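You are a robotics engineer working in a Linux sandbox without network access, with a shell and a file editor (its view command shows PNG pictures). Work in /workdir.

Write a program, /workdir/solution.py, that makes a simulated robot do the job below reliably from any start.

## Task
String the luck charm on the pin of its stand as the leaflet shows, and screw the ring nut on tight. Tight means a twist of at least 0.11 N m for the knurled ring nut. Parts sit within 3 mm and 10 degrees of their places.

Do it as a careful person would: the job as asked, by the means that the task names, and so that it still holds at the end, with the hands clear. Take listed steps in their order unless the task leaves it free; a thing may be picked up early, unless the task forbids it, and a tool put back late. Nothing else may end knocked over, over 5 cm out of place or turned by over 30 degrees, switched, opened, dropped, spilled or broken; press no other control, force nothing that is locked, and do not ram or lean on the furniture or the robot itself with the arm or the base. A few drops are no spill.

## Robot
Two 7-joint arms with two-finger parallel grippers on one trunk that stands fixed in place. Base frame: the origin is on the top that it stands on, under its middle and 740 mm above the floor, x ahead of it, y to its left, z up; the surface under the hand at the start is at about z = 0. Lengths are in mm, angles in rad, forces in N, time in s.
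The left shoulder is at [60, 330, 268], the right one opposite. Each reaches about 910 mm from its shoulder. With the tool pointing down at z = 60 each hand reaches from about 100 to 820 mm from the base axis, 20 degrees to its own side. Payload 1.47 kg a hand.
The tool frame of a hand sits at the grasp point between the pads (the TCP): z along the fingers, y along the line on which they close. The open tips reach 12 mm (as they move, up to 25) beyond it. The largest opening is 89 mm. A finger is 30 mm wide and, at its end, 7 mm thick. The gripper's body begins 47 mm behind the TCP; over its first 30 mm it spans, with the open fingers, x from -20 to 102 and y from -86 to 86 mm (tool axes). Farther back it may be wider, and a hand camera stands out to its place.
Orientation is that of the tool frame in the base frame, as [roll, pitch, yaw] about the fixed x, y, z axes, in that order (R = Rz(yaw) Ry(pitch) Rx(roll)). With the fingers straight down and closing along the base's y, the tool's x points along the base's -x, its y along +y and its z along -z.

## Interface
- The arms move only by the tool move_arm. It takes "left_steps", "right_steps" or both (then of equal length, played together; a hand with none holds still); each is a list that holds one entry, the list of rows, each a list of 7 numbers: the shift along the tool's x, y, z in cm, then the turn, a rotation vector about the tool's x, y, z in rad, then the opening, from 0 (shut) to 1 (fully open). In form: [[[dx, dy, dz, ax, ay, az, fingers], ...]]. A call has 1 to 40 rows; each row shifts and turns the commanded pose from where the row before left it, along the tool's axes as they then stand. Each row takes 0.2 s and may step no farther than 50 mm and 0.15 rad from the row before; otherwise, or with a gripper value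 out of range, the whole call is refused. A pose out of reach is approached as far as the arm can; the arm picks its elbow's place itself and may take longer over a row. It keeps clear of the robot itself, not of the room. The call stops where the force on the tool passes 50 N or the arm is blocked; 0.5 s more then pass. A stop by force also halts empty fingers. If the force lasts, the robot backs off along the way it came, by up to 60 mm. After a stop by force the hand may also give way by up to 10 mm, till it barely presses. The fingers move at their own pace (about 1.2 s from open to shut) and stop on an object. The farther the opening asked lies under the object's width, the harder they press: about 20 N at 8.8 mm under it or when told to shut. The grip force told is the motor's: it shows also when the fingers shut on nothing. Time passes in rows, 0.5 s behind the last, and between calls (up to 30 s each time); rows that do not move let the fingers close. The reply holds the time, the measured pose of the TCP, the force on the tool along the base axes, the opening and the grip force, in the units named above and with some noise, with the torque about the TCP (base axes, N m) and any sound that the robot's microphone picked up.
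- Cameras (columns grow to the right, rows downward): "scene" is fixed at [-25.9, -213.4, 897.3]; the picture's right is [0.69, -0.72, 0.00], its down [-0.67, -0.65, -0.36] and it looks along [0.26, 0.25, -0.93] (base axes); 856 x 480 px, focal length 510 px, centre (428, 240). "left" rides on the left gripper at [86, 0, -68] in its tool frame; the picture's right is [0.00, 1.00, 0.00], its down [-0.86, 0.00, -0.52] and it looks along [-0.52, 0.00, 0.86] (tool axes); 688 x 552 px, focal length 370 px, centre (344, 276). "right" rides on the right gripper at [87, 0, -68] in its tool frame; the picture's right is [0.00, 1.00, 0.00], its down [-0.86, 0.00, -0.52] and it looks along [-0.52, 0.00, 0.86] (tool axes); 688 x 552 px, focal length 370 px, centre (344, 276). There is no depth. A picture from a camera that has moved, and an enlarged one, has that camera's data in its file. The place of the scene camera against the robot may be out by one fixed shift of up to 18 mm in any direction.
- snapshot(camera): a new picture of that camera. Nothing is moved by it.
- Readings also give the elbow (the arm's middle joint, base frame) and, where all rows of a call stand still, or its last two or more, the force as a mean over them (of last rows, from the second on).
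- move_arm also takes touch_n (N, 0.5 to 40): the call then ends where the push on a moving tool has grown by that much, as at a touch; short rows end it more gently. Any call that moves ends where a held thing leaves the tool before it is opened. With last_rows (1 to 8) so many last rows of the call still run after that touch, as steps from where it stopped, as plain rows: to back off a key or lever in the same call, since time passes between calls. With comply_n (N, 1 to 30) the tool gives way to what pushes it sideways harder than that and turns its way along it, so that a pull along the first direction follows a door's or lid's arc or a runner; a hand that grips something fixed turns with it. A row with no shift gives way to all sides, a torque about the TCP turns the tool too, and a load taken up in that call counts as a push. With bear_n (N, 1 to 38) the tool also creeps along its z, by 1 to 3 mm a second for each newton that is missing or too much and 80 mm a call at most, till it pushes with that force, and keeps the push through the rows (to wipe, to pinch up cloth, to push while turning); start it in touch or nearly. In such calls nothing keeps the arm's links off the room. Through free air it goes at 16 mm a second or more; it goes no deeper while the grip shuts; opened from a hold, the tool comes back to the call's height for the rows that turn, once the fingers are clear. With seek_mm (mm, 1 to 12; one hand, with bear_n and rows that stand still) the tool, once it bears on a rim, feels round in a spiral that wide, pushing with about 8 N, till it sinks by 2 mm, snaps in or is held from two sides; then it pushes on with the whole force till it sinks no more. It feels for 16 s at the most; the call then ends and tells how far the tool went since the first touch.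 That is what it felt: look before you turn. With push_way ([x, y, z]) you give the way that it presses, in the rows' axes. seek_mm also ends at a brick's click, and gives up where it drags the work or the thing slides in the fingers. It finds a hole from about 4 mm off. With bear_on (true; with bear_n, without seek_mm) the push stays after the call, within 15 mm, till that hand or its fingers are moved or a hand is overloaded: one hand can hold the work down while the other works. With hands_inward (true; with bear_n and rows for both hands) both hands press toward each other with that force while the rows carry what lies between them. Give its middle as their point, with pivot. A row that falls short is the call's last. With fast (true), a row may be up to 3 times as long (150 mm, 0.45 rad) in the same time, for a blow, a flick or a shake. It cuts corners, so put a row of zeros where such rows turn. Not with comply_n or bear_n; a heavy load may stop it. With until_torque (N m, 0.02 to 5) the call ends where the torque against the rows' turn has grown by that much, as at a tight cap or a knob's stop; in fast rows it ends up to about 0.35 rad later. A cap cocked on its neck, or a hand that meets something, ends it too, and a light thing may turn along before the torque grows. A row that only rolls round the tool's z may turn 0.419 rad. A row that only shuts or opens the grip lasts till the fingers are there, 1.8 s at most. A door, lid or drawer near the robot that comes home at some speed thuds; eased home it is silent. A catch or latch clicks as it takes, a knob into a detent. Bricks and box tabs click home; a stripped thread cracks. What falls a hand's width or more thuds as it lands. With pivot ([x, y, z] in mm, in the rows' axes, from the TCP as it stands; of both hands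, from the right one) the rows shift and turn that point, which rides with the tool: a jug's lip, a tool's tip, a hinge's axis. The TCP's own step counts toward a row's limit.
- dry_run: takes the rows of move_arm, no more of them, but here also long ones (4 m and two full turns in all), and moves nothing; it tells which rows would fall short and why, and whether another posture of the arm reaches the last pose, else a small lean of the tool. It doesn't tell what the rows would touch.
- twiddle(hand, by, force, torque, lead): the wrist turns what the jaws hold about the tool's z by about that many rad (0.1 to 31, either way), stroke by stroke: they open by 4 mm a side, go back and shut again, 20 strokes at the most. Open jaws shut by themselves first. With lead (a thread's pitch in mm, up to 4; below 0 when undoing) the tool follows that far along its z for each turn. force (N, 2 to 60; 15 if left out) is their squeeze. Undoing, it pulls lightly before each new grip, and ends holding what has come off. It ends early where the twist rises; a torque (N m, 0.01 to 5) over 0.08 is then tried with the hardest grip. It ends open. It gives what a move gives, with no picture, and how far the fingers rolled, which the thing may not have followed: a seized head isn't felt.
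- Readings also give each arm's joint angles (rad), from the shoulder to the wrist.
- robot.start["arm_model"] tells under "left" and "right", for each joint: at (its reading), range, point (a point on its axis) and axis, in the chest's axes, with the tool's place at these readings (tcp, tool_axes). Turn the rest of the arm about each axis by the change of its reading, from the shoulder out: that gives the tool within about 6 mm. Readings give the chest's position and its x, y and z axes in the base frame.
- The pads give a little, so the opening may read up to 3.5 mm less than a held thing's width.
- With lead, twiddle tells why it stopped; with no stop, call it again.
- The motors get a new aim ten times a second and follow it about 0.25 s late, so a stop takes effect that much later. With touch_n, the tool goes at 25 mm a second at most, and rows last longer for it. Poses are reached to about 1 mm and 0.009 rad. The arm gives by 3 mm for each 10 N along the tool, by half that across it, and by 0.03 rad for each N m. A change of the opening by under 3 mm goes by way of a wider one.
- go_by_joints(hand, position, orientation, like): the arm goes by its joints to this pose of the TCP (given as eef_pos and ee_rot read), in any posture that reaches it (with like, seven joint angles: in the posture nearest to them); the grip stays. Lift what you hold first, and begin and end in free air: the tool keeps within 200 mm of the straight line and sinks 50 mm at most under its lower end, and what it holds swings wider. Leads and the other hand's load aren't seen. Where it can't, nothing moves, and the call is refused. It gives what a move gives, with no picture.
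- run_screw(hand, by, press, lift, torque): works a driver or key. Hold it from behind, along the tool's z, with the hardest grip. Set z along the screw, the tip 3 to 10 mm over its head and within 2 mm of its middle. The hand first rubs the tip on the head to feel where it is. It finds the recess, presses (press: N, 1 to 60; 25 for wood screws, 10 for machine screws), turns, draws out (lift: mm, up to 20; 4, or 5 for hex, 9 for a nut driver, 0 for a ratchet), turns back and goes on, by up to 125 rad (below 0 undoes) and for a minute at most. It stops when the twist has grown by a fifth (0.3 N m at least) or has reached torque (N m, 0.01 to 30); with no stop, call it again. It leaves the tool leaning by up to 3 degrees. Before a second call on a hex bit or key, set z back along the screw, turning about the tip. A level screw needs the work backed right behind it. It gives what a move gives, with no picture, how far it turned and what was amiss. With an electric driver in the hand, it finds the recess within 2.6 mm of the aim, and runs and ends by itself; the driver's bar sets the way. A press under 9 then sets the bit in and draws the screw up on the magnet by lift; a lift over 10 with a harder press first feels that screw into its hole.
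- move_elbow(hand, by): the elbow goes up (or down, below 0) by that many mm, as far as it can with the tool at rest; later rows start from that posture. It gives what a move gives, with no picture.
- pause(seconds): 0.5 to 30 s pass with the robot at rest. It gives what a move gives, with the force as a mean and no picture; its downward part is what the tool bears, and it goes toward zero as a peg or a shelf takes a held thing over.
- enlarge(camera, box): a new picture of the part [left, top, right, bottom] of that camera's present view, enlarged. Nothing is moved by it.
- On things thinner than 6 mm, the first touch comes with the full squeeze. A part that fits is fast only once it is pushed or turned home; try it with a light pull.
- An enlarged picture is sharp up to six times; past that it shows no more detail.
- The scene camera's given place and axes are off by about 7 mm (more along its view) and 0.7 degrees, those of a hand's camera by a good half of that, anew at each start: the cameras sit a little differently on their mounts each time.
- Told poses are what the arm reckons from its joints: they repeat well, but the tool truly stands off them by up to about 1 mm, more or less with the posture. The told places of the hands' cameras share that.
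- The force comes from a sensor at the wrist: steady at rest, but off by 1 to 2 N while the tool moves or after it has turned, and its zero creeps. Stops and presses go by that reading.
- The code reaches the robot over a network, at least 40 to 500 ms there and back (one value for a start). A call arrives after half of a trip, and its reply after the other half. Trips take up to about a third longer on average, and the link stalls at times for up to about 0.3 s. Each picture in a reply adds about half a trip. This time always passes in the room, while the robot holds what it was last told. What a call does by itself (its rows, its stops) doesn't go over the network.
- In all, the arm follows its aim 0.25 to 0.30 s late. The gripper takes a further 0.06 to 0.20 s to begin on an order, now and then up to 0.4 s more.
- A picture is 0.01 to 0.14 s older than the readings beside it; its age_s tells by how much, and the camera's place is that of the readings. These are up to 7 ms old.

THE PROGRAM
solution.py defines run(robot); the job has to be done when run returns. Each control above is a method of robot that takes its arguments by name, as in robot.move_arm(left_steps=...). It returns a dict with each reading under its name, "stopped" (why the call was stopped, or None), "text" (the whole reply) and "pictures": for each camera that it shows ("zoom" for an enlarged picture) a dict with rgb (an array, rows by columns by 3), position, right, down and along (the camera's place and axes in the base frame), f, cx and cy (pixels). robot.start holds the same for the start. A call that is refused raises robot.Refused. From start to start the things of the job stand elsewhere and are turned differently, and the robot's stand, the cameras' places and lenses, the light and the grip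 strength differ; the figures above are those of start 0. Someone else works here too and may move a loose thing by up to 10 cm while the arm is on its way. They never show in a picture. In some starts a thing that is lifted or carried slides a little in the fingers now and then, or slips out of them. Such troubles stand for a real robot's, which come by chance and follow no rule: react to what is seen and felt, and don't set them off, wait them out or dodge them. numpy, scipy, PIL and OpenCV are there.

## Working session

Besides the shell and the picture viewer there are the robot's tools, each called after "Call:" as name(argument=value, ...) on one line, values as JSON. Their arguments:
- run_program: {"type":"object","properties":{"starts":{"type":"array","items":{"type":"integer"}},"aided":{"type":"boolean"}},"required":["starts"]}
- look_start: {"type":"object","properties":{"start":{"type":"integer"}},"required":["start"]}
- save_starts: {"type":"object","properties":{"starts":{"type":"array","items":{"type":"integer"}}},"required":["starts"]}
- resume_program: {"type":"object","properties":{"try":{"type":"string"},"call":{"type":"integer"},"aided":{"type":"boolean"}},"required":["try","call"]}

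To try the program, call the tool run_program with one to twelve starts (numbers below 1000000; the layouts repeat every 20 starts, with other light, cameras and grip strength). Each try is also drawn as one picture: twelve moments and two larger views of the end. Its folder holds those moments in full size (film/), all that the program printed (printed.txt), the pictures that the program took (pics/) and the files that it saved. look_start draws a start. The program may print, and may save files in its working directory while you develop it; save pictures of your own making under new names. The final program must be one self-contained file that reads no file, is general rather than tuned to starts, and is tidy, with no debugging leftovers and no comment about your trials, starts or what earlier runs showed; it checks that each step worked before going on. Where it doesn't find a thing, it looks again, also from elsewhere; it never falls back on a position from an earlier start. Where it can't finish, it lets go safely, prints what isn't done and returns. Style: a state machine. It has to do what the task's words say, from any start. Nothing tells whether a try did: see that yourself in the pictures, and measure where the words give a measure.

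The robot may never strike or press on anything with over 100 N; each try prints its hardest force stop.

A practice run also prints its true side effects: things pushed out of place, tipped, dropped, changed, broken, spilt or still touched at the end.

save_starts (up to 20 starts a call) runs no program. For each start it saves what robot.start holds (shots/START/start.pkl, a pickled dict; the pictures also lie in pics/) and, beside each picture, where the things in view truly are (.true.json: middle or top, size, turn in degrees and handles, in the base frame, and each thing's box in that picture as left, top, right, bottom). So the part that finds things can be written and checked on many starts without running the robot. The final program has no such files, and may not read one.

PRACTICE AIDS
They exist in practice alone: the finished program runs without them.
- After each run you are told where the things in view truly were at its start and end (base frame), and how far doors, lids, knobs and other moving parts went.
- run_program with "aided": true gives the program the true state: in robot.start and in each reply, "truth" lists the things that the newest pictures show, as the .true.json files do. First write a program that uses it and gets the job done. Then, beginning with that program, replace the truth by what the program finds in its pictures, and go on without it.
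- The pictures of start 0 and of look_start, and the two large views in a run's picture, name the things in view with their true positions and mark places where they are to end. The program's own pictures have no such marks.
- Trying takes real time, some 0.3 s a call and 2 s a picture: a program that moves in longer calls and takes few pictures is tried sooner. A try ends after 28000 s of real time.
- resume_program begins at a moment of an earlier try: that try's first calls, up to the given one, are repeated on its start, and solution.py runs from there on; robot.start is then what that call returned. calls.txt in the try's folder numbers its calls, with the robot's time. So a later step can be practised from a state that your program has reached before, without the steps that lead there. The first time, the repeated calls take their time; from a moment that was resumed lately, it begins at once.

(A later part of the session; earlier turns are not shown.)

```bash
cd /workdir && wc -l src/*.py && cat mk.sh && cat src/a_base.py src/b_camera.py src/c_shape.py
```

```text
  107 src/a_base.py
  191 src/b_camera.py
  192 src/c_shape.py
  235 src/d_scene.py
  258 src/e_arm.py
  163 src/f_grasp.py
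  483 src/g_job.py
   30 src/x_cap.py
   20 src/x_data.py
   45 src/x_drop.py
   28 src/x_flat.py
   69 src/x_nut.py
   37 src/x_torque.py
   42 src/z_log.py
 1900 total
#!/bin/bash
cd /workdir
cat src/[a-h]_*.py > lib.py; echo "
def DEBUG(*a): print(*[round(float(x),2) if isinstance(x,(float,np.floating)) else x for x in a])" >> lib.py
cat lib.py $1 src/z_log.py > solution.py
"""String the luck charm on the pin of its stand and screw the ring nut on tight.

The job is a state machine (class Job).  Both hand cameras survey the table and calibrate their own
mounts from the overlap of their pictures.  Each part is then measured from near by, picked up,
measured again in the fingers together with the tip of the pin, and lowered over the pin with a force
guard.  Lengths are in mm, angles in rad, places in the base frame unless a name says otherwise.
"""
import heapq
from contextlib import suppress
from dataclasses import dataclass
from enum import Enum, auto
from functools import cached_property, lru_cache
from itertools import combinations, product

import cv2
import numpy as np
from scipy.optimize import least_squares
from scipy.spatial.transform import Rotation

# --------------------------------------------------------------------------------------- geometry

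UP = np.array([0.0, 0.0, 1.0])
FINGERS_DOWN = np.diag([-1.0, 1.0, -1.0])


def unit(vector):
    return vector / np.linalg.norm(vector, axis=-1, keepdims=True)


def turn(rotation_vector):
    return Rotation.from_rotvec(rotation_vector).as_matrix()


def turn_vector(matrix):
    return Rotation.from_matrix(matrix).as_rotvec()


def angle_between(a, b):
    return np.arctan2(np.linalg.norm(np.cross(a, b)), a @ b)


def swing(a, b):
    """The shortest rotation that takes the direction a to the direction b."""
    axis = np.cross(a, b)
    return turn(axis * angle_between(a, b) / max(np.linalg.norm(axis), 1e-12))


def tool_axes(yaw, pitch=0.0):
    """Fingers down, the camera looking toward `yaw`; a pitch above zero raises the camera."""
    return turn(yaw * UP) @ FINGERS_DOWN @ turn([0.0, pitch, 0.0])


def yaw_of(axes):
    """The yaw of a tool orientation, as tool_axes takes it."""
    return np.arctan2(-axes[0, 1], axes[1, 1])


def at_height(point, z):
    return np.array([point[0], point[1], z], float)


def level_distance(a, b):
    return np.hypot(a[0] - b[0], a[1] - b[1])


def meeting_point(origins, targets):
    """Where the rays from the origins through the targets come nearest to each other, and by how much they miss it."""
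    across = [np.eye(3) - np.outer(ray, ray) for ray in unit(np.subtract(targets, origins))]
    point = np.linalg.solve(sum(across), sum(a @ origin for a, origin in zip(across, origins)))
    return point, max(np.linalg.norm(a @ (point - origin)) for a, origin in zip(across, origins))


def ramp(value, zero, one):
    return np.clip((value - zero) / (one - zero), 0.0, 1.0)


@dataclass
class Pose:
    """A place and an orientation (the columns of `axes`)."""
    place: np.ndarray
    axes: np.ndarray

    def __matmul__(self, other):
        return Pose(self.place + self.axes @ other.place, self.axes @ other.axes)

    def inverse(self):
        return Pose(-self.axes.T @ self.place, self.axes.T)

    def apply(self, points):
        return np.asarray(points) @ self.axes.T + self.place

    def shifted(self, by):
        return Pose(self.place + by, self.axes)

    def toward(self, other, share):
        """The pose so far on the straight way to the other."""
        spin = turn_vector(self.axes.T @ other.axes)
        return Pose(self.place + share * (other.place - self.place), self.axes @ turn(share * spin))

    @property
    def axis(self):
        return self.axes[:, 2]


class Trouble(Exception):
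    """A step that has not worked."""


# ---------------------------------------------------------------------------------------- cameras

TABLE_TINT = np.array([0.87, 1.0, 0.92])    # the green mat, where white paper is neutral

# Hue (degrees: from, to) and least saturation of each material.
PAINTS = {
    "rosewood": (13.0, 33.0, 0.30),
    "lacquer": (-15.0, 13.0, 0.40),
    "porcelain": (200.0, 245.0, 0.25),
    "jade": (115.0, 165.0, 0.25),
    "brass": (34.0, 68.0, 0.35),
}
GREYS = {"slate": 1.15, "onyx": 0.8}        # the lightest that each gets, as a multiple of the mat


class Camera:
    """What is learnt about a hand camera: its colour cast and the error of its told mount."""

    def __init__(self):
        self.calibrated = False
        self.balance = np.ones(3)
        self.error = Pose(np.zeros(3), np.eye(3))
        self.offset = np.zeros(3)       # between its told places and those of the tool

    def calibrate(self, views):
        if not self.calibrated:
            self.learn_colours(views)
            self.learn_mount(views)
            self.calibrated = True

    def learn_colours(self, views):
        """The mat fills most of a survey picture and is its greenest large area."""
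        pixels = np.concatenate([view.rgb[:300:4, ::4].reshape(-1, 3) for view in views]) + 1.0
        green = pixels[:, 1] / np.sqrt(pixels[:, 0] * pixels[:, 2])
        low, high = np.percentile(green, [10, 80])
        mat = pixels[abs(green - high) < 0.5 * (high - low)]
        self.balance = TABLE_TINT / np.median(mat / mat[:, 1:2], axis=0)

    def learn_mount(self, views):
        """Finds the mount for which the rays of matching picture features meet."""
        matcher = cv2.BFMatcher()
        pairs = []
        for a, b in combinations(views, 2):
            if min(len(a.features[0]), len(b.features[0])) < 8:
                continue
            if np.linalg.norm(a.told.place - b.told.place) < 15.0:
                continue
            good = [(best.queryIdx, best.trainIdx)
                    for best, second in matcher.knnMatch(a.features[1], b.features[1], 2)
                    if best.distance < 0.7 * second.distance]
            if good:
                in_a, in_b = np.transpose(good)
                pairs.append((a, b, a.features[0][in_a], b.features[0][in_b]))
        if not pairs:
            raise Trouble("the pictures of a hand camera have nothing in common")

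        def misses(x):
            error, found = Pose(x[:3], turn(x[3:])), []
            for a, b, rays_a, rays_b in pairs:
                pose_a, pose_b = a.told @ error, b.told @ error
                rays_b = rays_b @ pose_b.axes.T
                plane_a = np.cross(pose_b.place - pose_a.place, rays_a @ pose_a.axes.T)
                plane_b = np.cross(pose_b.place - pose_a.place, rays_b)
                found.append(a.f * (plane_a * rays_b).sum(1) / np.sqrt((plane_a ** 2 + plane_b ** 2).sum(1)))
            return np.concatenate(found)

        x = np.zeros(6)
        for pixels in (4.0, 1.0, 0.4):
            x = least_squares(misses, x, loss="cauchy", f_scale=pixels, x_scale=[1.0] * 3 + [0.003] * 3).x
        if np.sum(abs(misses(x)) < 0.5) < 80 or np.linalg.norm(x[:3]) > 30.0:
            raise Trouble("a hand camera could not be calibrated")
        self.error = Pose(x[:3], turn(x[3:]))
        self.offset = np.linalg.lstsq(np.vstack([np.hstack([view.tool.axes, np.eye(3)]) for view in views]),
                                      np.concatenate([view.tool.place - view.told.place for view in views]),
                                      rcond=None)[0][3:]


class View:
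    """One picture of a hand camera, with the pose of the tool when it was taken."""

    def __init__(self, picture, camera, tool, opening):
        self.rgb = np.asarray(picture["rgb"], np.uint8)
        self.camera = camera
        axes = np.column_stack([picture["right"], picture["down"], picture["along"]])
        self.told = Pose(np.array(picture["position"], float), turn(turn_vector(axes)))
        self.tool = tool
        self.opening = opening
        self.f = float(picture["f"])
        self.centre = np.array([picture["cx"], picture["cy"]], float) - 0.5

    @property
    def pose(self):
        return self.told.shifted(self.camera.offset) @ self.camera.error

    def project(self, points):
        local = self.pose.inverse().apply(points)
        return self.centre + self.f * local[..., :2] / np.maximum(local[..., 2:], 1.0)

    def local_rays(self, pixels):
        flat = (np.asarray(pixels, float) - self.centre) / self.f
        return unit(np.concatenate([flat, np.ones(flat.shape[:-1] + (1,))], -1))

    def on_plane(self, pixels, point, normal=UP):
        pose = self.pose
        rays = self.local_rays(pixels) @ pose.axes.T
        return pose.place + rays * np.asarray((point - pose.place) @ normal / (rays @ normal))[..., None]

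    def scale(self, point):
        """Pixels to the mm at that point."""
        return self.f / max(self.pose.inverse().apply(point)[2], 1.0)

    def sample(self, image, points, outside=0.0):
        """The values of an image of this view at points in the room."""
        return sample(image, self.project(points), outside)

    def cover(self, solids):
        """A mask of the pixels that the convex solids (each a cloud of points) take up."""
        mask = np.zeros(self.rgb.shape[:2], np.uint8)
        for solid in solids:
            corners = np.clip(self.project(solid), -8000, 8000).round().astype(np.int32)
            cv2.fillConvexPoly(mask, cv2.convexHull(corners), 1)
        return mask

    @cached_property
    def fingers(self):
        """A generous mask of the hand's own fingers."""
        inner = self.opening / 2 - 3.0
        solids = [self.tool.apply(list(product((-17, 17), side * np.array([inner, inner + thick]), (-50, end))))
                  for side in (-1, 1) for thick, end in ((17, 27), (40, -18))]
        return self.cover(solids)

    @cached_property
    def features(self):
        grey = cv2.cvtColor(self.rgb, cv2.COLOR_RGB2GRAY)
        sift = cv2.SIFT_create(nfeatures=1500, contrastThreshold=0.005, edgeThreshold=20, sigma=1.3)
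        spots, looks = sift.detectAndCompute(grey, 1 - self.fingers)
        pixels = np.reshape([spot.pt for spot in spots], (-1, 2)) - 0.25     # SIFT's own offset
        return self.local_rays(pixels), unit(np.sqrt(looks)) if spots else None

    @property
    @lru_cache(maxsize=2)
    def colour(self):
        return cv2.GaussianBlur((self.rgb * self.camera.balance).astype(np.float32), (0, 0), 0.8)

    @property
    @lru_cache(maxsize=2)
    def hsv(self):
        hsv = cv2.cvtColor(self.colour, cv2.COLOR_RGB2HSV)
        hsv[..., 0] = (hsv[..., 0] + 60.0) % 360.0 - 60.0
        return hsv

    @property
    @lru_cache(maxsize=2)
    def tone(self):
        return np.sqrt(self.colour)

    @property
    @lru_cache(maxsize=2)
    def darkness(self):
        return -np.log(self.colour.mean(2) + 5.0)

    @cached_property
    def mat_value(self):
        """How light the mat is, which tells the exposure."""
        mat = self.likeness("mat") > 0.5
        return np.median(self.hsv[..., 2][mat] if mat.any() else self.hsv[..., 2])

    @lru_cache(maxsize=3)
    def likeness(self, paint):
        """For each pixel, from 0 to 1: how much it looks like that material."""
        hue, saturation, value = np.moveaxis(self.hsv, -1, 0)
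        if paint in PAINTS:
            first, last, least = PAINTS[paint]
            return (ramp(hue, first - 3, first + 3) * ramp(hue, last + 3, last - 3)
                    * ramp(saturation, least - 0.07, least + 0.07) * ramp(saturation * value, 4.0, 9.0))
        if paint in GREYS:
            return ((1 - self.likeness("mat")) * ramp(saturation, 0.3, 0.2)
                    * ramp(value / self.mat_value / GREYS[paint], 1.1, 0.9))
        red, green, blue = np.moveaxis(cv2.blur(self.colour, (3, 3)) + 1.0, -1, 0)
        return ramp(green / np.sqrt(red * blue), 1.04, 1.08) * ramp(saturation, 0.28, 0.22)


def sample(image, pixels, outside=0.0):
    """Interpolated values of an image at an array of (column, row)."""
    grid = np.asarray(pixels, np.float32)
    grid = grid.reshape(-1, grid.shape[-2] if grid.ndim > 1 else 1, 2)
    values = cv2.remap(image, grid, None, cv2.INTER_LINEAR, borderMode=cv2.BORDER_CONSTANT,
                       borderValue=(outside,) * 3)
    return values.reshape(np.shape(pixels)[:-1] + image.shape[2:])


# ----------------------------------------------------------------------------------- parts, shapes

def circle(radius, z=0.0, count=48):
    angles = np.linspace(0.0, 2 * np.pi, count, endpoint=False)
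    return np.column_stack([radius * np.cos(angles), radius * np.sin(angles), np.full(count, z)])


def lathe(*profile):
    """A convex turned solid about z, as a cloud of points; the profile holds (radius, z)."""
    return np.concatenate([circle(radius, z) for radius, z in profile])


def hoop(radius, wire, z):
    """An upright ring, as short convex pieces."""
    section = circle(wire, count=10) + [radius, 0.0, 0.0]
    cuts = [section @ turn([0.0, angle, 0.0]).T + z * UP for angle in np.linspace(0.0, 2 * np.pi, 13)]
    return [np.concatenate(ends) for ends in zip(cuts, cuts[1:])]


@dataclass(eq=False)
class Shape:
    """A kind of thing, with its hole along z and its origin where the fingers take it."""
    name: str
    paint: str
    width: float
    foot: float                 # from the origin down to the lower face
    top: float                  # from the origin up to the highest point
    solids: list
    bore: tuple = None          # radius and z of the hole's dark rim
    tilts: tuple = (0.0, 0.4, np.pi / 2)    # from upright, at which it may come to rest
    vividness: float = 1.0      # how well its colour alone tells its outline

    def outline(self, pose, view, spacing=1.0):
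        """Points of the shape that lie on its outline in the view, and the outward picture normals."""
        solids = [pose.apply(solid) for solid in self.solids]
        step = spacing * view.scale(pose.place)
        points, normals = [], []
        for solid in solids:
            pixels = view.project(solid)
            order = cv2.convexHull(pixels.astype(np.float32), returnPoints=False)[:, 0]
            sides = np.roll(pixels[order], -1, 0) - pixels[order]
            lengths = np.linalg.norm(sides, axis=1)
            ends = np.concatenate([[0.0], np.cumsum(lengths)])
            at = np.arange(step / 2, ends[-1], step)
            i = np.searchsorted(ends, at) - 1
            share = ((at - ends[i]) / lengths[i])[:, None]
            points.append((1 - share) * solid[order[i]] + share * solid[np.roll(order, -1)[i]])
            normals.append(sides[i, ::-1] * [1, -1] / lengths[i, None])
        points, normals = np.concatenate(points), np.concatenate(normals)
        if len(solids) > 1:
            outside = sample(view.cover(solids), view.project(points) + 2.0 * normals, 1) == 0
            return points[outside], normals[outside]
        return points, normals

    def bore_rim(self, pose, view):
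        """The same for the rim of the hole, if an end of it faces the camera."""
        facing = unit(view.pose.place - pose.place) @ pose.axis
        if self.bore is None or abs(facing) < 0.5:
            return None
        points = pose.apply(circle(self.bore[0], np.sign(facing) * self.bore[1], 24))
        pixels = view.project(points)
        normals = unit((np.roll(pixels, -1, 0) - np.roll(pixels, 1, 0))[:, ::-1] * [1, -1])
        return points, normals * np.sign(((pixels - pixels.mean(0)) * normals).sum(1))[:, None]


def bead(name, paint, width, height, end_width):
    """A bead whose side is half an ellipse."""
    angles = np.linspace(-np.pi / 2, np.pi / 2, 15)
    side = zip((end_width + (width - end_width) * np.cos(angles)) / 2, height * np.sin(angles) / 2)
    return Shape(name, paint, width, height / 2, height / 2, [lathe(*side)], bore=(2.55, height / 2 - 0.5))


ROSEWOOD = bead("rosewood bead", "rosewood", 24.0, 18.0, 15.0)
LACQUER = bead("lacquer bead", "lacquer", 25.8, 26.2, 14.5)
PORCELAIN = bead("porcelain bead", "porcelain", 22.0, 16.9, 14.1)
JADE = Shape("jade disc", "jade", 38.5, 4.5, 4.5, [lathe((19.0, -3.35), (19.0, 3.35))], tilts=(0.0, 0.4, 0.8),
             vividness=3.3)
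COIN = Shape("brass coin", "brass", 36.0, 1.1, 1.1, [lathe((17.88, -1.0), (17.88, 1.0))], tilts=(0.0, 0.4, 0.8))
NUT = Shape("ring nut", "brass", 22.0, 8.0, 29.0,
            [lathe((9.8, -8.0), (10.8, -7.0), (10.8, 3.7), (10.4, 4.7), (9.6, 5.1)),
             lathe((8.7, 5.0), (6.9, 8.2), (2.9, 10.3)), *hoop(9.0, 1.63, 18.1)], tilts=(0.0, 0.4, np.pi / 2, 1.94))
AMBER = bead("amber bead", "brass", 24.0, 20.0, 14.0)
ONYX = bead("onyx bead", "onyx", 22.0, 17.0, 13.3)
PIN_TIP = Shape("pin", "brass", 4.0, 9.0, 0.0, [lathe((1.0, 0.0), (2.02, -1.1), (2.02, -9.0))])

DISCS = (COIN, JADE)
LEAFLET_ORDER = (ROSEWOOD, COIN, JADE, LACQUER, JADE, COIN, PORCELAIN, NUT)


# ------------------------------------------------------------------- fitting a shape to pictures

def find_edges(view, inside, points, normals, reach):
    """Seeks a sharp edge across an expected outline, preferring that of the area which the image `inside` marks.

    Returns for each point the normal of the plane through the camera and that edge, and whether an
    edge was found within `reach` mm.
    """
    scale = view.scale(points.mean(0))
    band = max(2, round(0.6 * scale))
    span = max(2, round(reach * scale))
    offsets = np.arange(-span - band, span + band + 1)
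    pixels, tangents = view.project(points), normals[:, ::-1] * [1, -1]
    grid = pixels[:, None] + offsets[:, None] * normals[:, None]
    tones = np.mean([sample(view.tone, grid + along * tangents[:, None], np.nan) for along in (-2, 0, 2)], axis=0)
    sharpness = np.nan_to_num(np.linalg.norm(np.gradient(tones, axis=1), axis=2))
    total = np.cumsum(sample(inside, grid), axis=1)
    contrast = (2 * total[:, band:-band] - total[:, :-2 * band] - total[:, 2 * band:]) / band
    merit = np.sqrt(sharpness[:, band:-band]) * (1.0 + contrast) * (1.0 - 0.4 * (offsets[band:-band] / span) ** 2)
    rows, best = np.arange(len(points)), np.argmax(merit, axis=1)
    near = best[:, None] + band + np.arange(-2, 3)
    weight = sharpness[rows[:, None], near] ** 2 + 1e-9
    pixels = pixels + normals * ((weight * offsets[near]).sum(1) / weight.sum(1))[:, None]
    planes = unit(np.cross(view.local_rays(pixels), view.local_rays(pixels + tangents)))
    return planes @ view.pose.axes.T, sharpness[rows, best + band] > 2.5 * np.median(sharpness, axis=1) + 0.02


def fit(shape, guess, view, leeway, frame=np.eye(3)):
    """The pose near the guess at which the shape's outline lies on the edges in the view.

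    `leeway` tells how far off the guess may be: three shifts and three turns along the axes of
    `frame`.  Returns the pose and the share of the outline that has been found.
    """
    pose, share = guess, 0.0
    painted = shape.vividness * view.likeness(shape.paint)
    prior = np.kron(np.eye(2), frame.T) / np.array(leeway)[:, None]
    for reach in np.minimum([2.0, 1.4, 0.9, 0.6, 0.4], shape.width / 10):
        rows, misses, found = [], [], []
        for inside, mark in ((painted, shape.outline(pose, view, min(0.8, shape.width / 12))),
                             (view.darkness, shape.bore_rim(pose, view))):
            if mark is not None:
                planes, seen = find_edges(view, inside, *mark, reach)
                rows.append(np.hstack([planes, np.cross(mark[0] - pose.place, planes)]))
                misses.append(((view.pose.place - mark[0]) * planes).sum(1))
                found.append(seen)
        rows, misses, found = np.concatenate(rows), np.concatenate(misses), np.concatenate(found)
        off = np.concatenate([pose.place - guess.place, turn_vector(pose.axes @ guess.axes.T)])
        change = np.zeros(6)
        for tolerance in reach * np.array([1.0, 0.5, 0.3, 0.25, 0.25]):
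            weight = found / np.hypot(1.0, (misses - rows @ change) / tolerance) / 0.35
            change = np.linalg.lstsq(np.vstack([rows * weight[:, None], prior]),
                                     np.concatenate([misses * weight, -prior @ off]), rcond=None)[0]
        pose = Pose(pose.place + change[:3], turn(change[3:]) @ pose.axes)
        share = np.mean(found & (abs(misses - rows @ change) < 0.2))
    return pose, share


@dataclass
class Match:
    """A pose at which a shape has been found in a picture."""
    pose: Pose
    sure: float     # from 0 to 1
    length: int     # of its outline

    def weight(self):
        """How much of the picture it explains."""
        return self.sure * np.sqrt(self.length)


def search(shape, guess, view, radius):
    """Slides the shape across the view to where its outline has its colour inside and another outside.
    The match is as sure as that contrast is high."""
    scale, step = view.scale(guess.place), min(0.7, shape.width / 13)
    points, normals = shape.outline(guess, view, shape.width / 14)
    steps = np.arange(-radius, radius + 0.1, step) * scale
    shifts = np.stack(np.meshgrid(steps, steps), -1).reshape(-1, 1, 2)
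    inner, outer = (view.project(points) + shifts + side * 1.1 * step * scale * normals for side in (-1, 1))
    jump = np.linalg.norm(sample(view.tone, inner) - sample(view.tone, outer, np.nan), axis=2)
    like = view.likeness(shape.paint)
    contrast = np.nan_to_num(sample(like, inner) * (jump + 1.0 - sample(like, outer)) / (jump + 1.5)).mean(1)
    best = np.argmax(contrast)
    place = view.on_plane(view.project(guess.place) + shifts[best, 0], guess.place, view.pose.axis)
    return Match(Pose(place, guess.axes), contrast[best], len(points))


def resting_attitudes(shape, tilt):
    """Orientations in which the shape may rest with its hole that far from upright."""
    spins = np.linspace(0.0, np.pi, 6 if shape is NUT else 1, endpoint=False)
    headings = np.linspace(0.0, 2 * np.pi, 1 + round(15 * np.sin(tilt)), endpoint=False)
    return [turn(heading * UP) @ turn([0.0, tilt, 0.0]) @ turn(spin * UP) for heading, spin in product(headings, spins)]


def best_fit(shape, guesses, view, radius, leeway, frame=np.eye(3), nudges=()):
    """Seeks the shape about each of the guesses, and fits the likeliest, also after each of the nudges."""
    found = sorted((search(shape, guess, view, radius) for guess in guesses), key=Match.weight, reverse=True)
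    matches = []
    for start in [match.pose for match in found[:3]] + [found[0].pose @ nudge for nudge in nudges]:
        pose, share = fit(shape, start, view, leeway, frame)
        there = search(shape, pose, view, 0.0)
        matches.append(Match(pose, np.sqrt(share * there.sure), there.length))
    return max(matches, key=Match.weight)
```

```bash
cd /workdir && cat src/d_scene.py
```

```text
# ------------------------------------------------------------------------------ the table in plan

CELL = 2.0
PLAN = np.stack(np.meshgrid(np.arange(-40.0, 760.0, CELL), np.arange(-680.0, 680.0, CELL), 0.0,
                            indexing="ij"), -1)[:, :, 0]
IN_REACH = (PLAN[..., 0] > 40.0) & (PLAN[..., 0] < 700.0) & (abs(PLAN[..., 1]) < 520.0)

BOARD_SIZE = (140.0, 200.0, 8.0)
STAND_SIZE = (132.0, 132.0, 20.0)
LEAFLET_SIZE = (193.0, 420.0, 265.0)
LEAFLET_FACE = np.array([-0.89, 0.0, 0.456])    # the normal of the page, which leans back
PEG_Z = 18.0                                    # where a disc lies on its peg
COLLAR_Z = 118.0                                # where the first part lies on the pin
PIN_Z = 212.0


@dataclass
class Block:
    """An upright box on the table, with its front cut to a slope if `face` is given."""
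    pose: Pose
    size: tuple
    face: np.ndarray = None

    def level_gap(self, points):
        return (abs(self.pose.inverse().apply(points)[..., :2]) - np.divide(self.size[:2], 2)).max(-1)

    def gap(self, points):
        gap = np.maximum(self.level_gap(points), points[..., 2] - self.size[2])
        if self.face is not None:
            gap = np.maximum(gap, (self.pose.inverse().apply(points) + [self.size[0] / 2, 0, 0]) @ self.face)
        return gap


@dataclass
class Column:
    """An upright cylinder on the table; `top` is the middle of its upper face."""
    top: np.ndarray
    radius: float

    def gap(self, points):
        x, y, z = np.moveaxis(points - self.top, -1, 0)
        return np.maximum(np.hypot(x, y) - self.radius, z)


@dataclass(eq=False)
class Part:
    """A loose thing on the table."""
    shape: Shape
    pose: Pose
    views: tuple = ()       # the last close looks at it

    @property
    def top(self):
        return self.pose.place + (self.shape.top if self.pose.axis[2] > 0.5 else self.shape.width / 2) * UP

    def gap(self, points):
        return Column(self.top, self.shape.width / 2).gap(points)


def at_rest(shape, pose, floor):
    """The part as it comes to rest on that floor, when it is let go in that pose."""
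    if abs(pose.axis[2]) > 0.8 or shape in DISCS:
        return Part(shape, Pose(at_height(pose.place, floor + shape.foot), np.eye(3)))
    return Part(shape, Pose(at_height(pose.place, floor + shape.width / 2), swing(UP, at_height(pose.axis, 0.0))))


def standing_over(floor, obstacles):
    return [obstacle for obstacle in obstacles if not (isinstance(obstacle, Block) and obstacle.size[2] <= floor)]


def ring_mean(plan, inner, outer):
    """For each cell, the mean of the plan between these distances from it."""
    along = np.arange(-np.ceil(outer / CELL), np.ceil(outer / CELL) + 1) * CELL
    distance = np.hypot(*np.meshgrid(along, along))
    ring = (inner <= distance) & (distance <= outer)
    return cv2.filter2D(plan, -1, ring / ring.sum())


def find_block(plan, size, degrees, what):
    """The pose of the rectangle of that size which stands out most in the plan, at one of these turns."""
    inner = np.round(np.array(size[1::-1]) / CELL / 2 - 0.5).astype(int) * 2 + 1
    outer = inner + 8
    side = max(plan.shape)
    layers = np.dstack([plan, IN_REACH.astype(np.float32)])
    best = (0.4, None)
    for degree in degrees:
        to_plan = cv2.getRotationMatrix2D((side / 2, side / 2), float(degree), 1.0)
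        to_plan[:, 2] += (np.array(plan.shape[::-1]) - side) / 2
        turned, in_reach = cv2.split(cv2.warpAffine(layers, to_plan, (side, side), borderMode=cv2.BORDER_REPLICATE,
                                                    flags=cv2.INTER_LINEAR | cv2.WARP_INVERSE_MAP))
        core, whole = (cv2.boxFilter(turned, -1, box.tolist(), normalize=False) for box in (inner, outer))
        contrast = core / inner.prod() - (whole - core) / (outer.prod() - inner.prod())
        _, score, _, spot = cv2.minMaxLoc(in_reach * contrast)
        if score > best[0]:
            column, row = to_plan @ [*spot, 1.0]
            best = (score, Pose(PLAN[0, 0] + CELL * np.array([row, column, 0.0]), turn(np.radians(degree) * UP)))
    if best[1] is None:
        raise Trouble(f"the {what} is not to be seen")
    DEBUG(what, best[0], best[1].place, np.degrees(turn_vector(best[1].axes)[2]))
    return best[1]


class Scene:
    """Where things stand on the table, as the survey pictures show it."""

    def __init__(self, views, shapes, bare_pegs):
        self.views = views
        self.bare_pegs = bare_pegs
        self.hidden = [view.fingers for view in views]
        ground = ramp(self.plan("mat", 0.0), 0.08, 0.2)
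        covered = 1.0 - ground
        dark = covered * self.plan("slate", STAND_SIZE[2])
        self.stand = Block(self.turn_to_post(find_block(dark, STAND_SIZE, range(-45, 45, 2), "stand")), STAND_SIZE)
        covered[self.stand.level_gap(PLAN) < 2.0] = 0.0
        self.platforms = [self.stand]
        for _ in range(2):
            board = Block(find_block(covered, BOARD_SIZE, np.arange(-90, 90, 1.5), "board"), BOARD_SIZE)
            covered[board.level_gap(PLAN) < 2.0] = 0.0
            self.platforms.append(board)
        self.leaflet = Block(find_block(covered, LEAFLET_SIZE, range(-30, 31), "leaflet"), LEAFLET_SIZE, LEAFLET_FACE)
        self.side_wall = PLAN[0, np.argmax(ground[110:220].mean(0) > 0.5), 1] - 15.0    # just right of the mat
        self.clearings = PLAN[::15, ::15][(IN_REACH & (ring_mean(ground, 0.0, 50.0) > 0.98))[::15, ::15]]
        relief = np.max([platform.size[2] * (platform.level_gap(PLAN) < 0.0) for platform in self.platforms], axis=0)
        charm = [lathe((11.0, 28.0), (11.0, COLLAR_Z)), lathe((26.0, 90.0), (22.0, PIN_Z + 30.0))]
        self.hidden = [view.fingers | view.cover(map(self.stand.pose.apply, charm)) for view in views]
        on_table = ring_mean(np.maximum(ground, relief > 0.0), 0.0, 30.0) > 0.35
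        aside = abs(PLAN[..., 1]) > 470.0       # where other things of like colours may stand
        self.parts = self.find_parts(shapes, relief, on_table * np.where(aside, 0.72, 1.0))

    def plan(self, paint, z):
        """For each cell at that height: how much it looks like the material, in the mean of the views."""
        total, count = np.zeros((2, *PLAN.shape[:2]), np.float32)
        for view, hidden in zip(self.views, self.hidden):
            like = view.sample(np.where(hidden, np.nan, view.likeness(paint)), PLAN + z * UP, np.nan)
            x, y, down = np.moveaxis(view.pose.place - PLAN, -1, 0)
            seen = np.isfinite(like) & (np.hypot(x, y) < 1.5 * down)
            total[seen] += like[seen]
            count += seen
        return total / np.maximum(count, 2.0)

    def turn_to_post(self, base):
        """The pose of the stand's square base, turned so that its y points to the dark post."""
        def darkness(pose):
            post = pose.apply([[0.0, 48.0, z] for z in range(25, 100, 5)])
            return np.nanmean([view.sample(np.where(view.fingers, np.nan, view.darkness), post, np.nan)
                               for view in self.views])

        return max((Pose(base.place, base.axes @ turn(i * np.pi / 2 * UP)) for i in range(4)), key=darkness)

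    def find_parts(self, shapes, relief, trust):
        """The best round patch of colour for each of the shapes, the large ones first."""
        plans, parts = {}, []
        for shape in sorted(shapes, key=lambda shape: -shape.width):
            if shape.paint not in plans:
                plans[shape.paint] = self.plan(shape.paint, relief[..., None] + 8.0)
            plan, radius = plans[shape.paint], shape.width / 2
            score = trust * (ring_mean(plan, 3.0, radius - 2.0) - ring_mean(plan, radius + 5.0, radius + 11.0))
            best = np.unravel_index(np.argmax(score), score.shape)
            DEBUG(shape.name, score[best], PLAN[best])
            if score[best] > (0.65 if shape is COIN else 0.5):
                parts.append(Part(shape, Pose(PLAN[best], np.eye(3))))
                plan[np.linalg.norm(PLAN - PLAN[best], axis=-1) < radius + 3.0] = 0.0
        alike = sorted((part for part in parts if part.shape in (NUT, AMBER)), key=self.brightness)
        with_nut = len(alike) == 2 or all(self.brightness(part) < 1.22 for part in alike)
        for part, shape in zip(alike, (NUT, AMBER) if with_nut else (AMBER,)):
            part.shape = shape
        return [self.resting(part.shape, part.pose) for part in parts]

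    def resting(self, shape, pose):
        """The part as it is expected to rest under that pose: a disc on a board has a peg, one at its edge slants."""
        floor = self.floor(pose.place)
        if shape in DISCS and floor == BOARD_SIZE[2]:
            floor = PEG_Z
        elif shape in DISCS:
            floor += 0.6 * (self.floor(pose.place, 14.0) - floor)
        return at_rest(shape, pose, floor)

    def brightness(self, part):
        """How light the darker spots of a yellow part are: amber glows, while brass mirrors the room."""
        z = self.floor(part.pose.place) + 9.0
        points = np.concatenate([circle(radius, z) for radius in (5.0, 7.0)]) + part.pose.place
        values = [view.sample(view.hsv, points)[view.sample(view.likeness("brass"), points) > 0.5, 2] / view.mat_value
                  for view in self.views]
        DEBUG("brightness", part.pose.place, np.percentile(np.concatenate(values), [10, 25, 50, 90]))
        return np.percentile(np.concatenate(values), 25)

    def parts_of(self, shape):
        return [part for part in self.parts if part.shape is shape]

    def floor(self, place, within=3.0):
        """The height of the highest surface so near that place."""
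        return max([0.0] + [platform.size[2] for platform in self.platforms if platform.level_gap(place) < within])

    def settle(self, shape, pose, view):
        """The pose, moved along the line of sight till the shape rests on a surface, if there is one near."""
        lowest = min(pose.apply(shape.solids[0])[:, 2].min(), pose.place[2] - shape.foot * abs(pose.axis[2]))
        floors = [self.floor(pose.place, within) for within in (-5.0, 5.0)]
        floor = min(floors + [PEG_Z] * (shape in DISCS), key=lambda floor: abs(floor - lowest))
        if (lowest - floor) / np.linalg.norm(pose.place - view.pose.place) > 0.03:
            return pose
        return Pose(view.on_plane(view.project(pose.place), (pose.place[2] - lowest + floor) * UP), pose.axes)

    def odds(self, part, pose):
        """How believable that pose of the part is: a slanting one needs something to lean on."""
        if not 0.4 < pose.axis[2] < 0.995:
            return 1.0 if pose.axis[2] > 0.4 else 0.95
        downhill = 0.4 * part.shape.width * unit(at_height(pose.axis, 0.0))
        floor = self.floor(pose.place + downhill, -3.0)
        gaps = [prop.gap(at_height(pose.place - downhill, floor)) for prop in standing_over(floor, self.obstacles(part))]
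        return 0.88 if min(gaps) < 0.3 * part.shape.width else 0.55

    def ledges(self):
        """Places where a disc comes to lie aslant on the edge of a board."""
        x, y = np.divide(BOARD_SIZE[:2], 2) + 10.0
        rim = [*product((-x, x), range(-80, 81, 20), [0.0]), *product(range(-50, 51, 20), (-y, y), [0.0])]
        return np.concatenate([board.pose.apply(rim) for board in self.platforms if board is not self.stand])

    def barriers(self):
        """The tall things: the leaflet, the wall behind it, the wall at the side and the robot's camera mast."""
        behind = Pose(self.leaflet.pose.place + [310.0, 0.0, 0.0], np.eye(3))
        beside = Pose(np.array([0.0, self.side_wall - 200.0, 0.0]), np.eye(3))
        return [self.leaflet, Block(behind, (400, 3000, 1000)), Block(beside, (3000, 400, 1000)),
                Column(900.0 * UP, 40.0)]

    def obstacles(self, without=None):
        """Everything that a hand has to keep clear of, except the table and the arms."""
        stand = self.stand.pose
        return [*self.barriers(), *self.platforms, *self.bare_pegs,
                *(part for part in self.parts if part is not without),
                Block(stand.shifted(23.0 * stand.axes[:, 1]), (22.0, 74.0, COLLAR_Z)),      # post and bracket
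                Column(stand.apply([19.0, 0.0, COLLAR_Z]), 9.0),                            # thumbscrew
                Column(stand.apply(PIN_Z * UP), 20.0),                                      # charm
                Column(110.0 * UP, 72.0)]                                                   # foot of the mast
```

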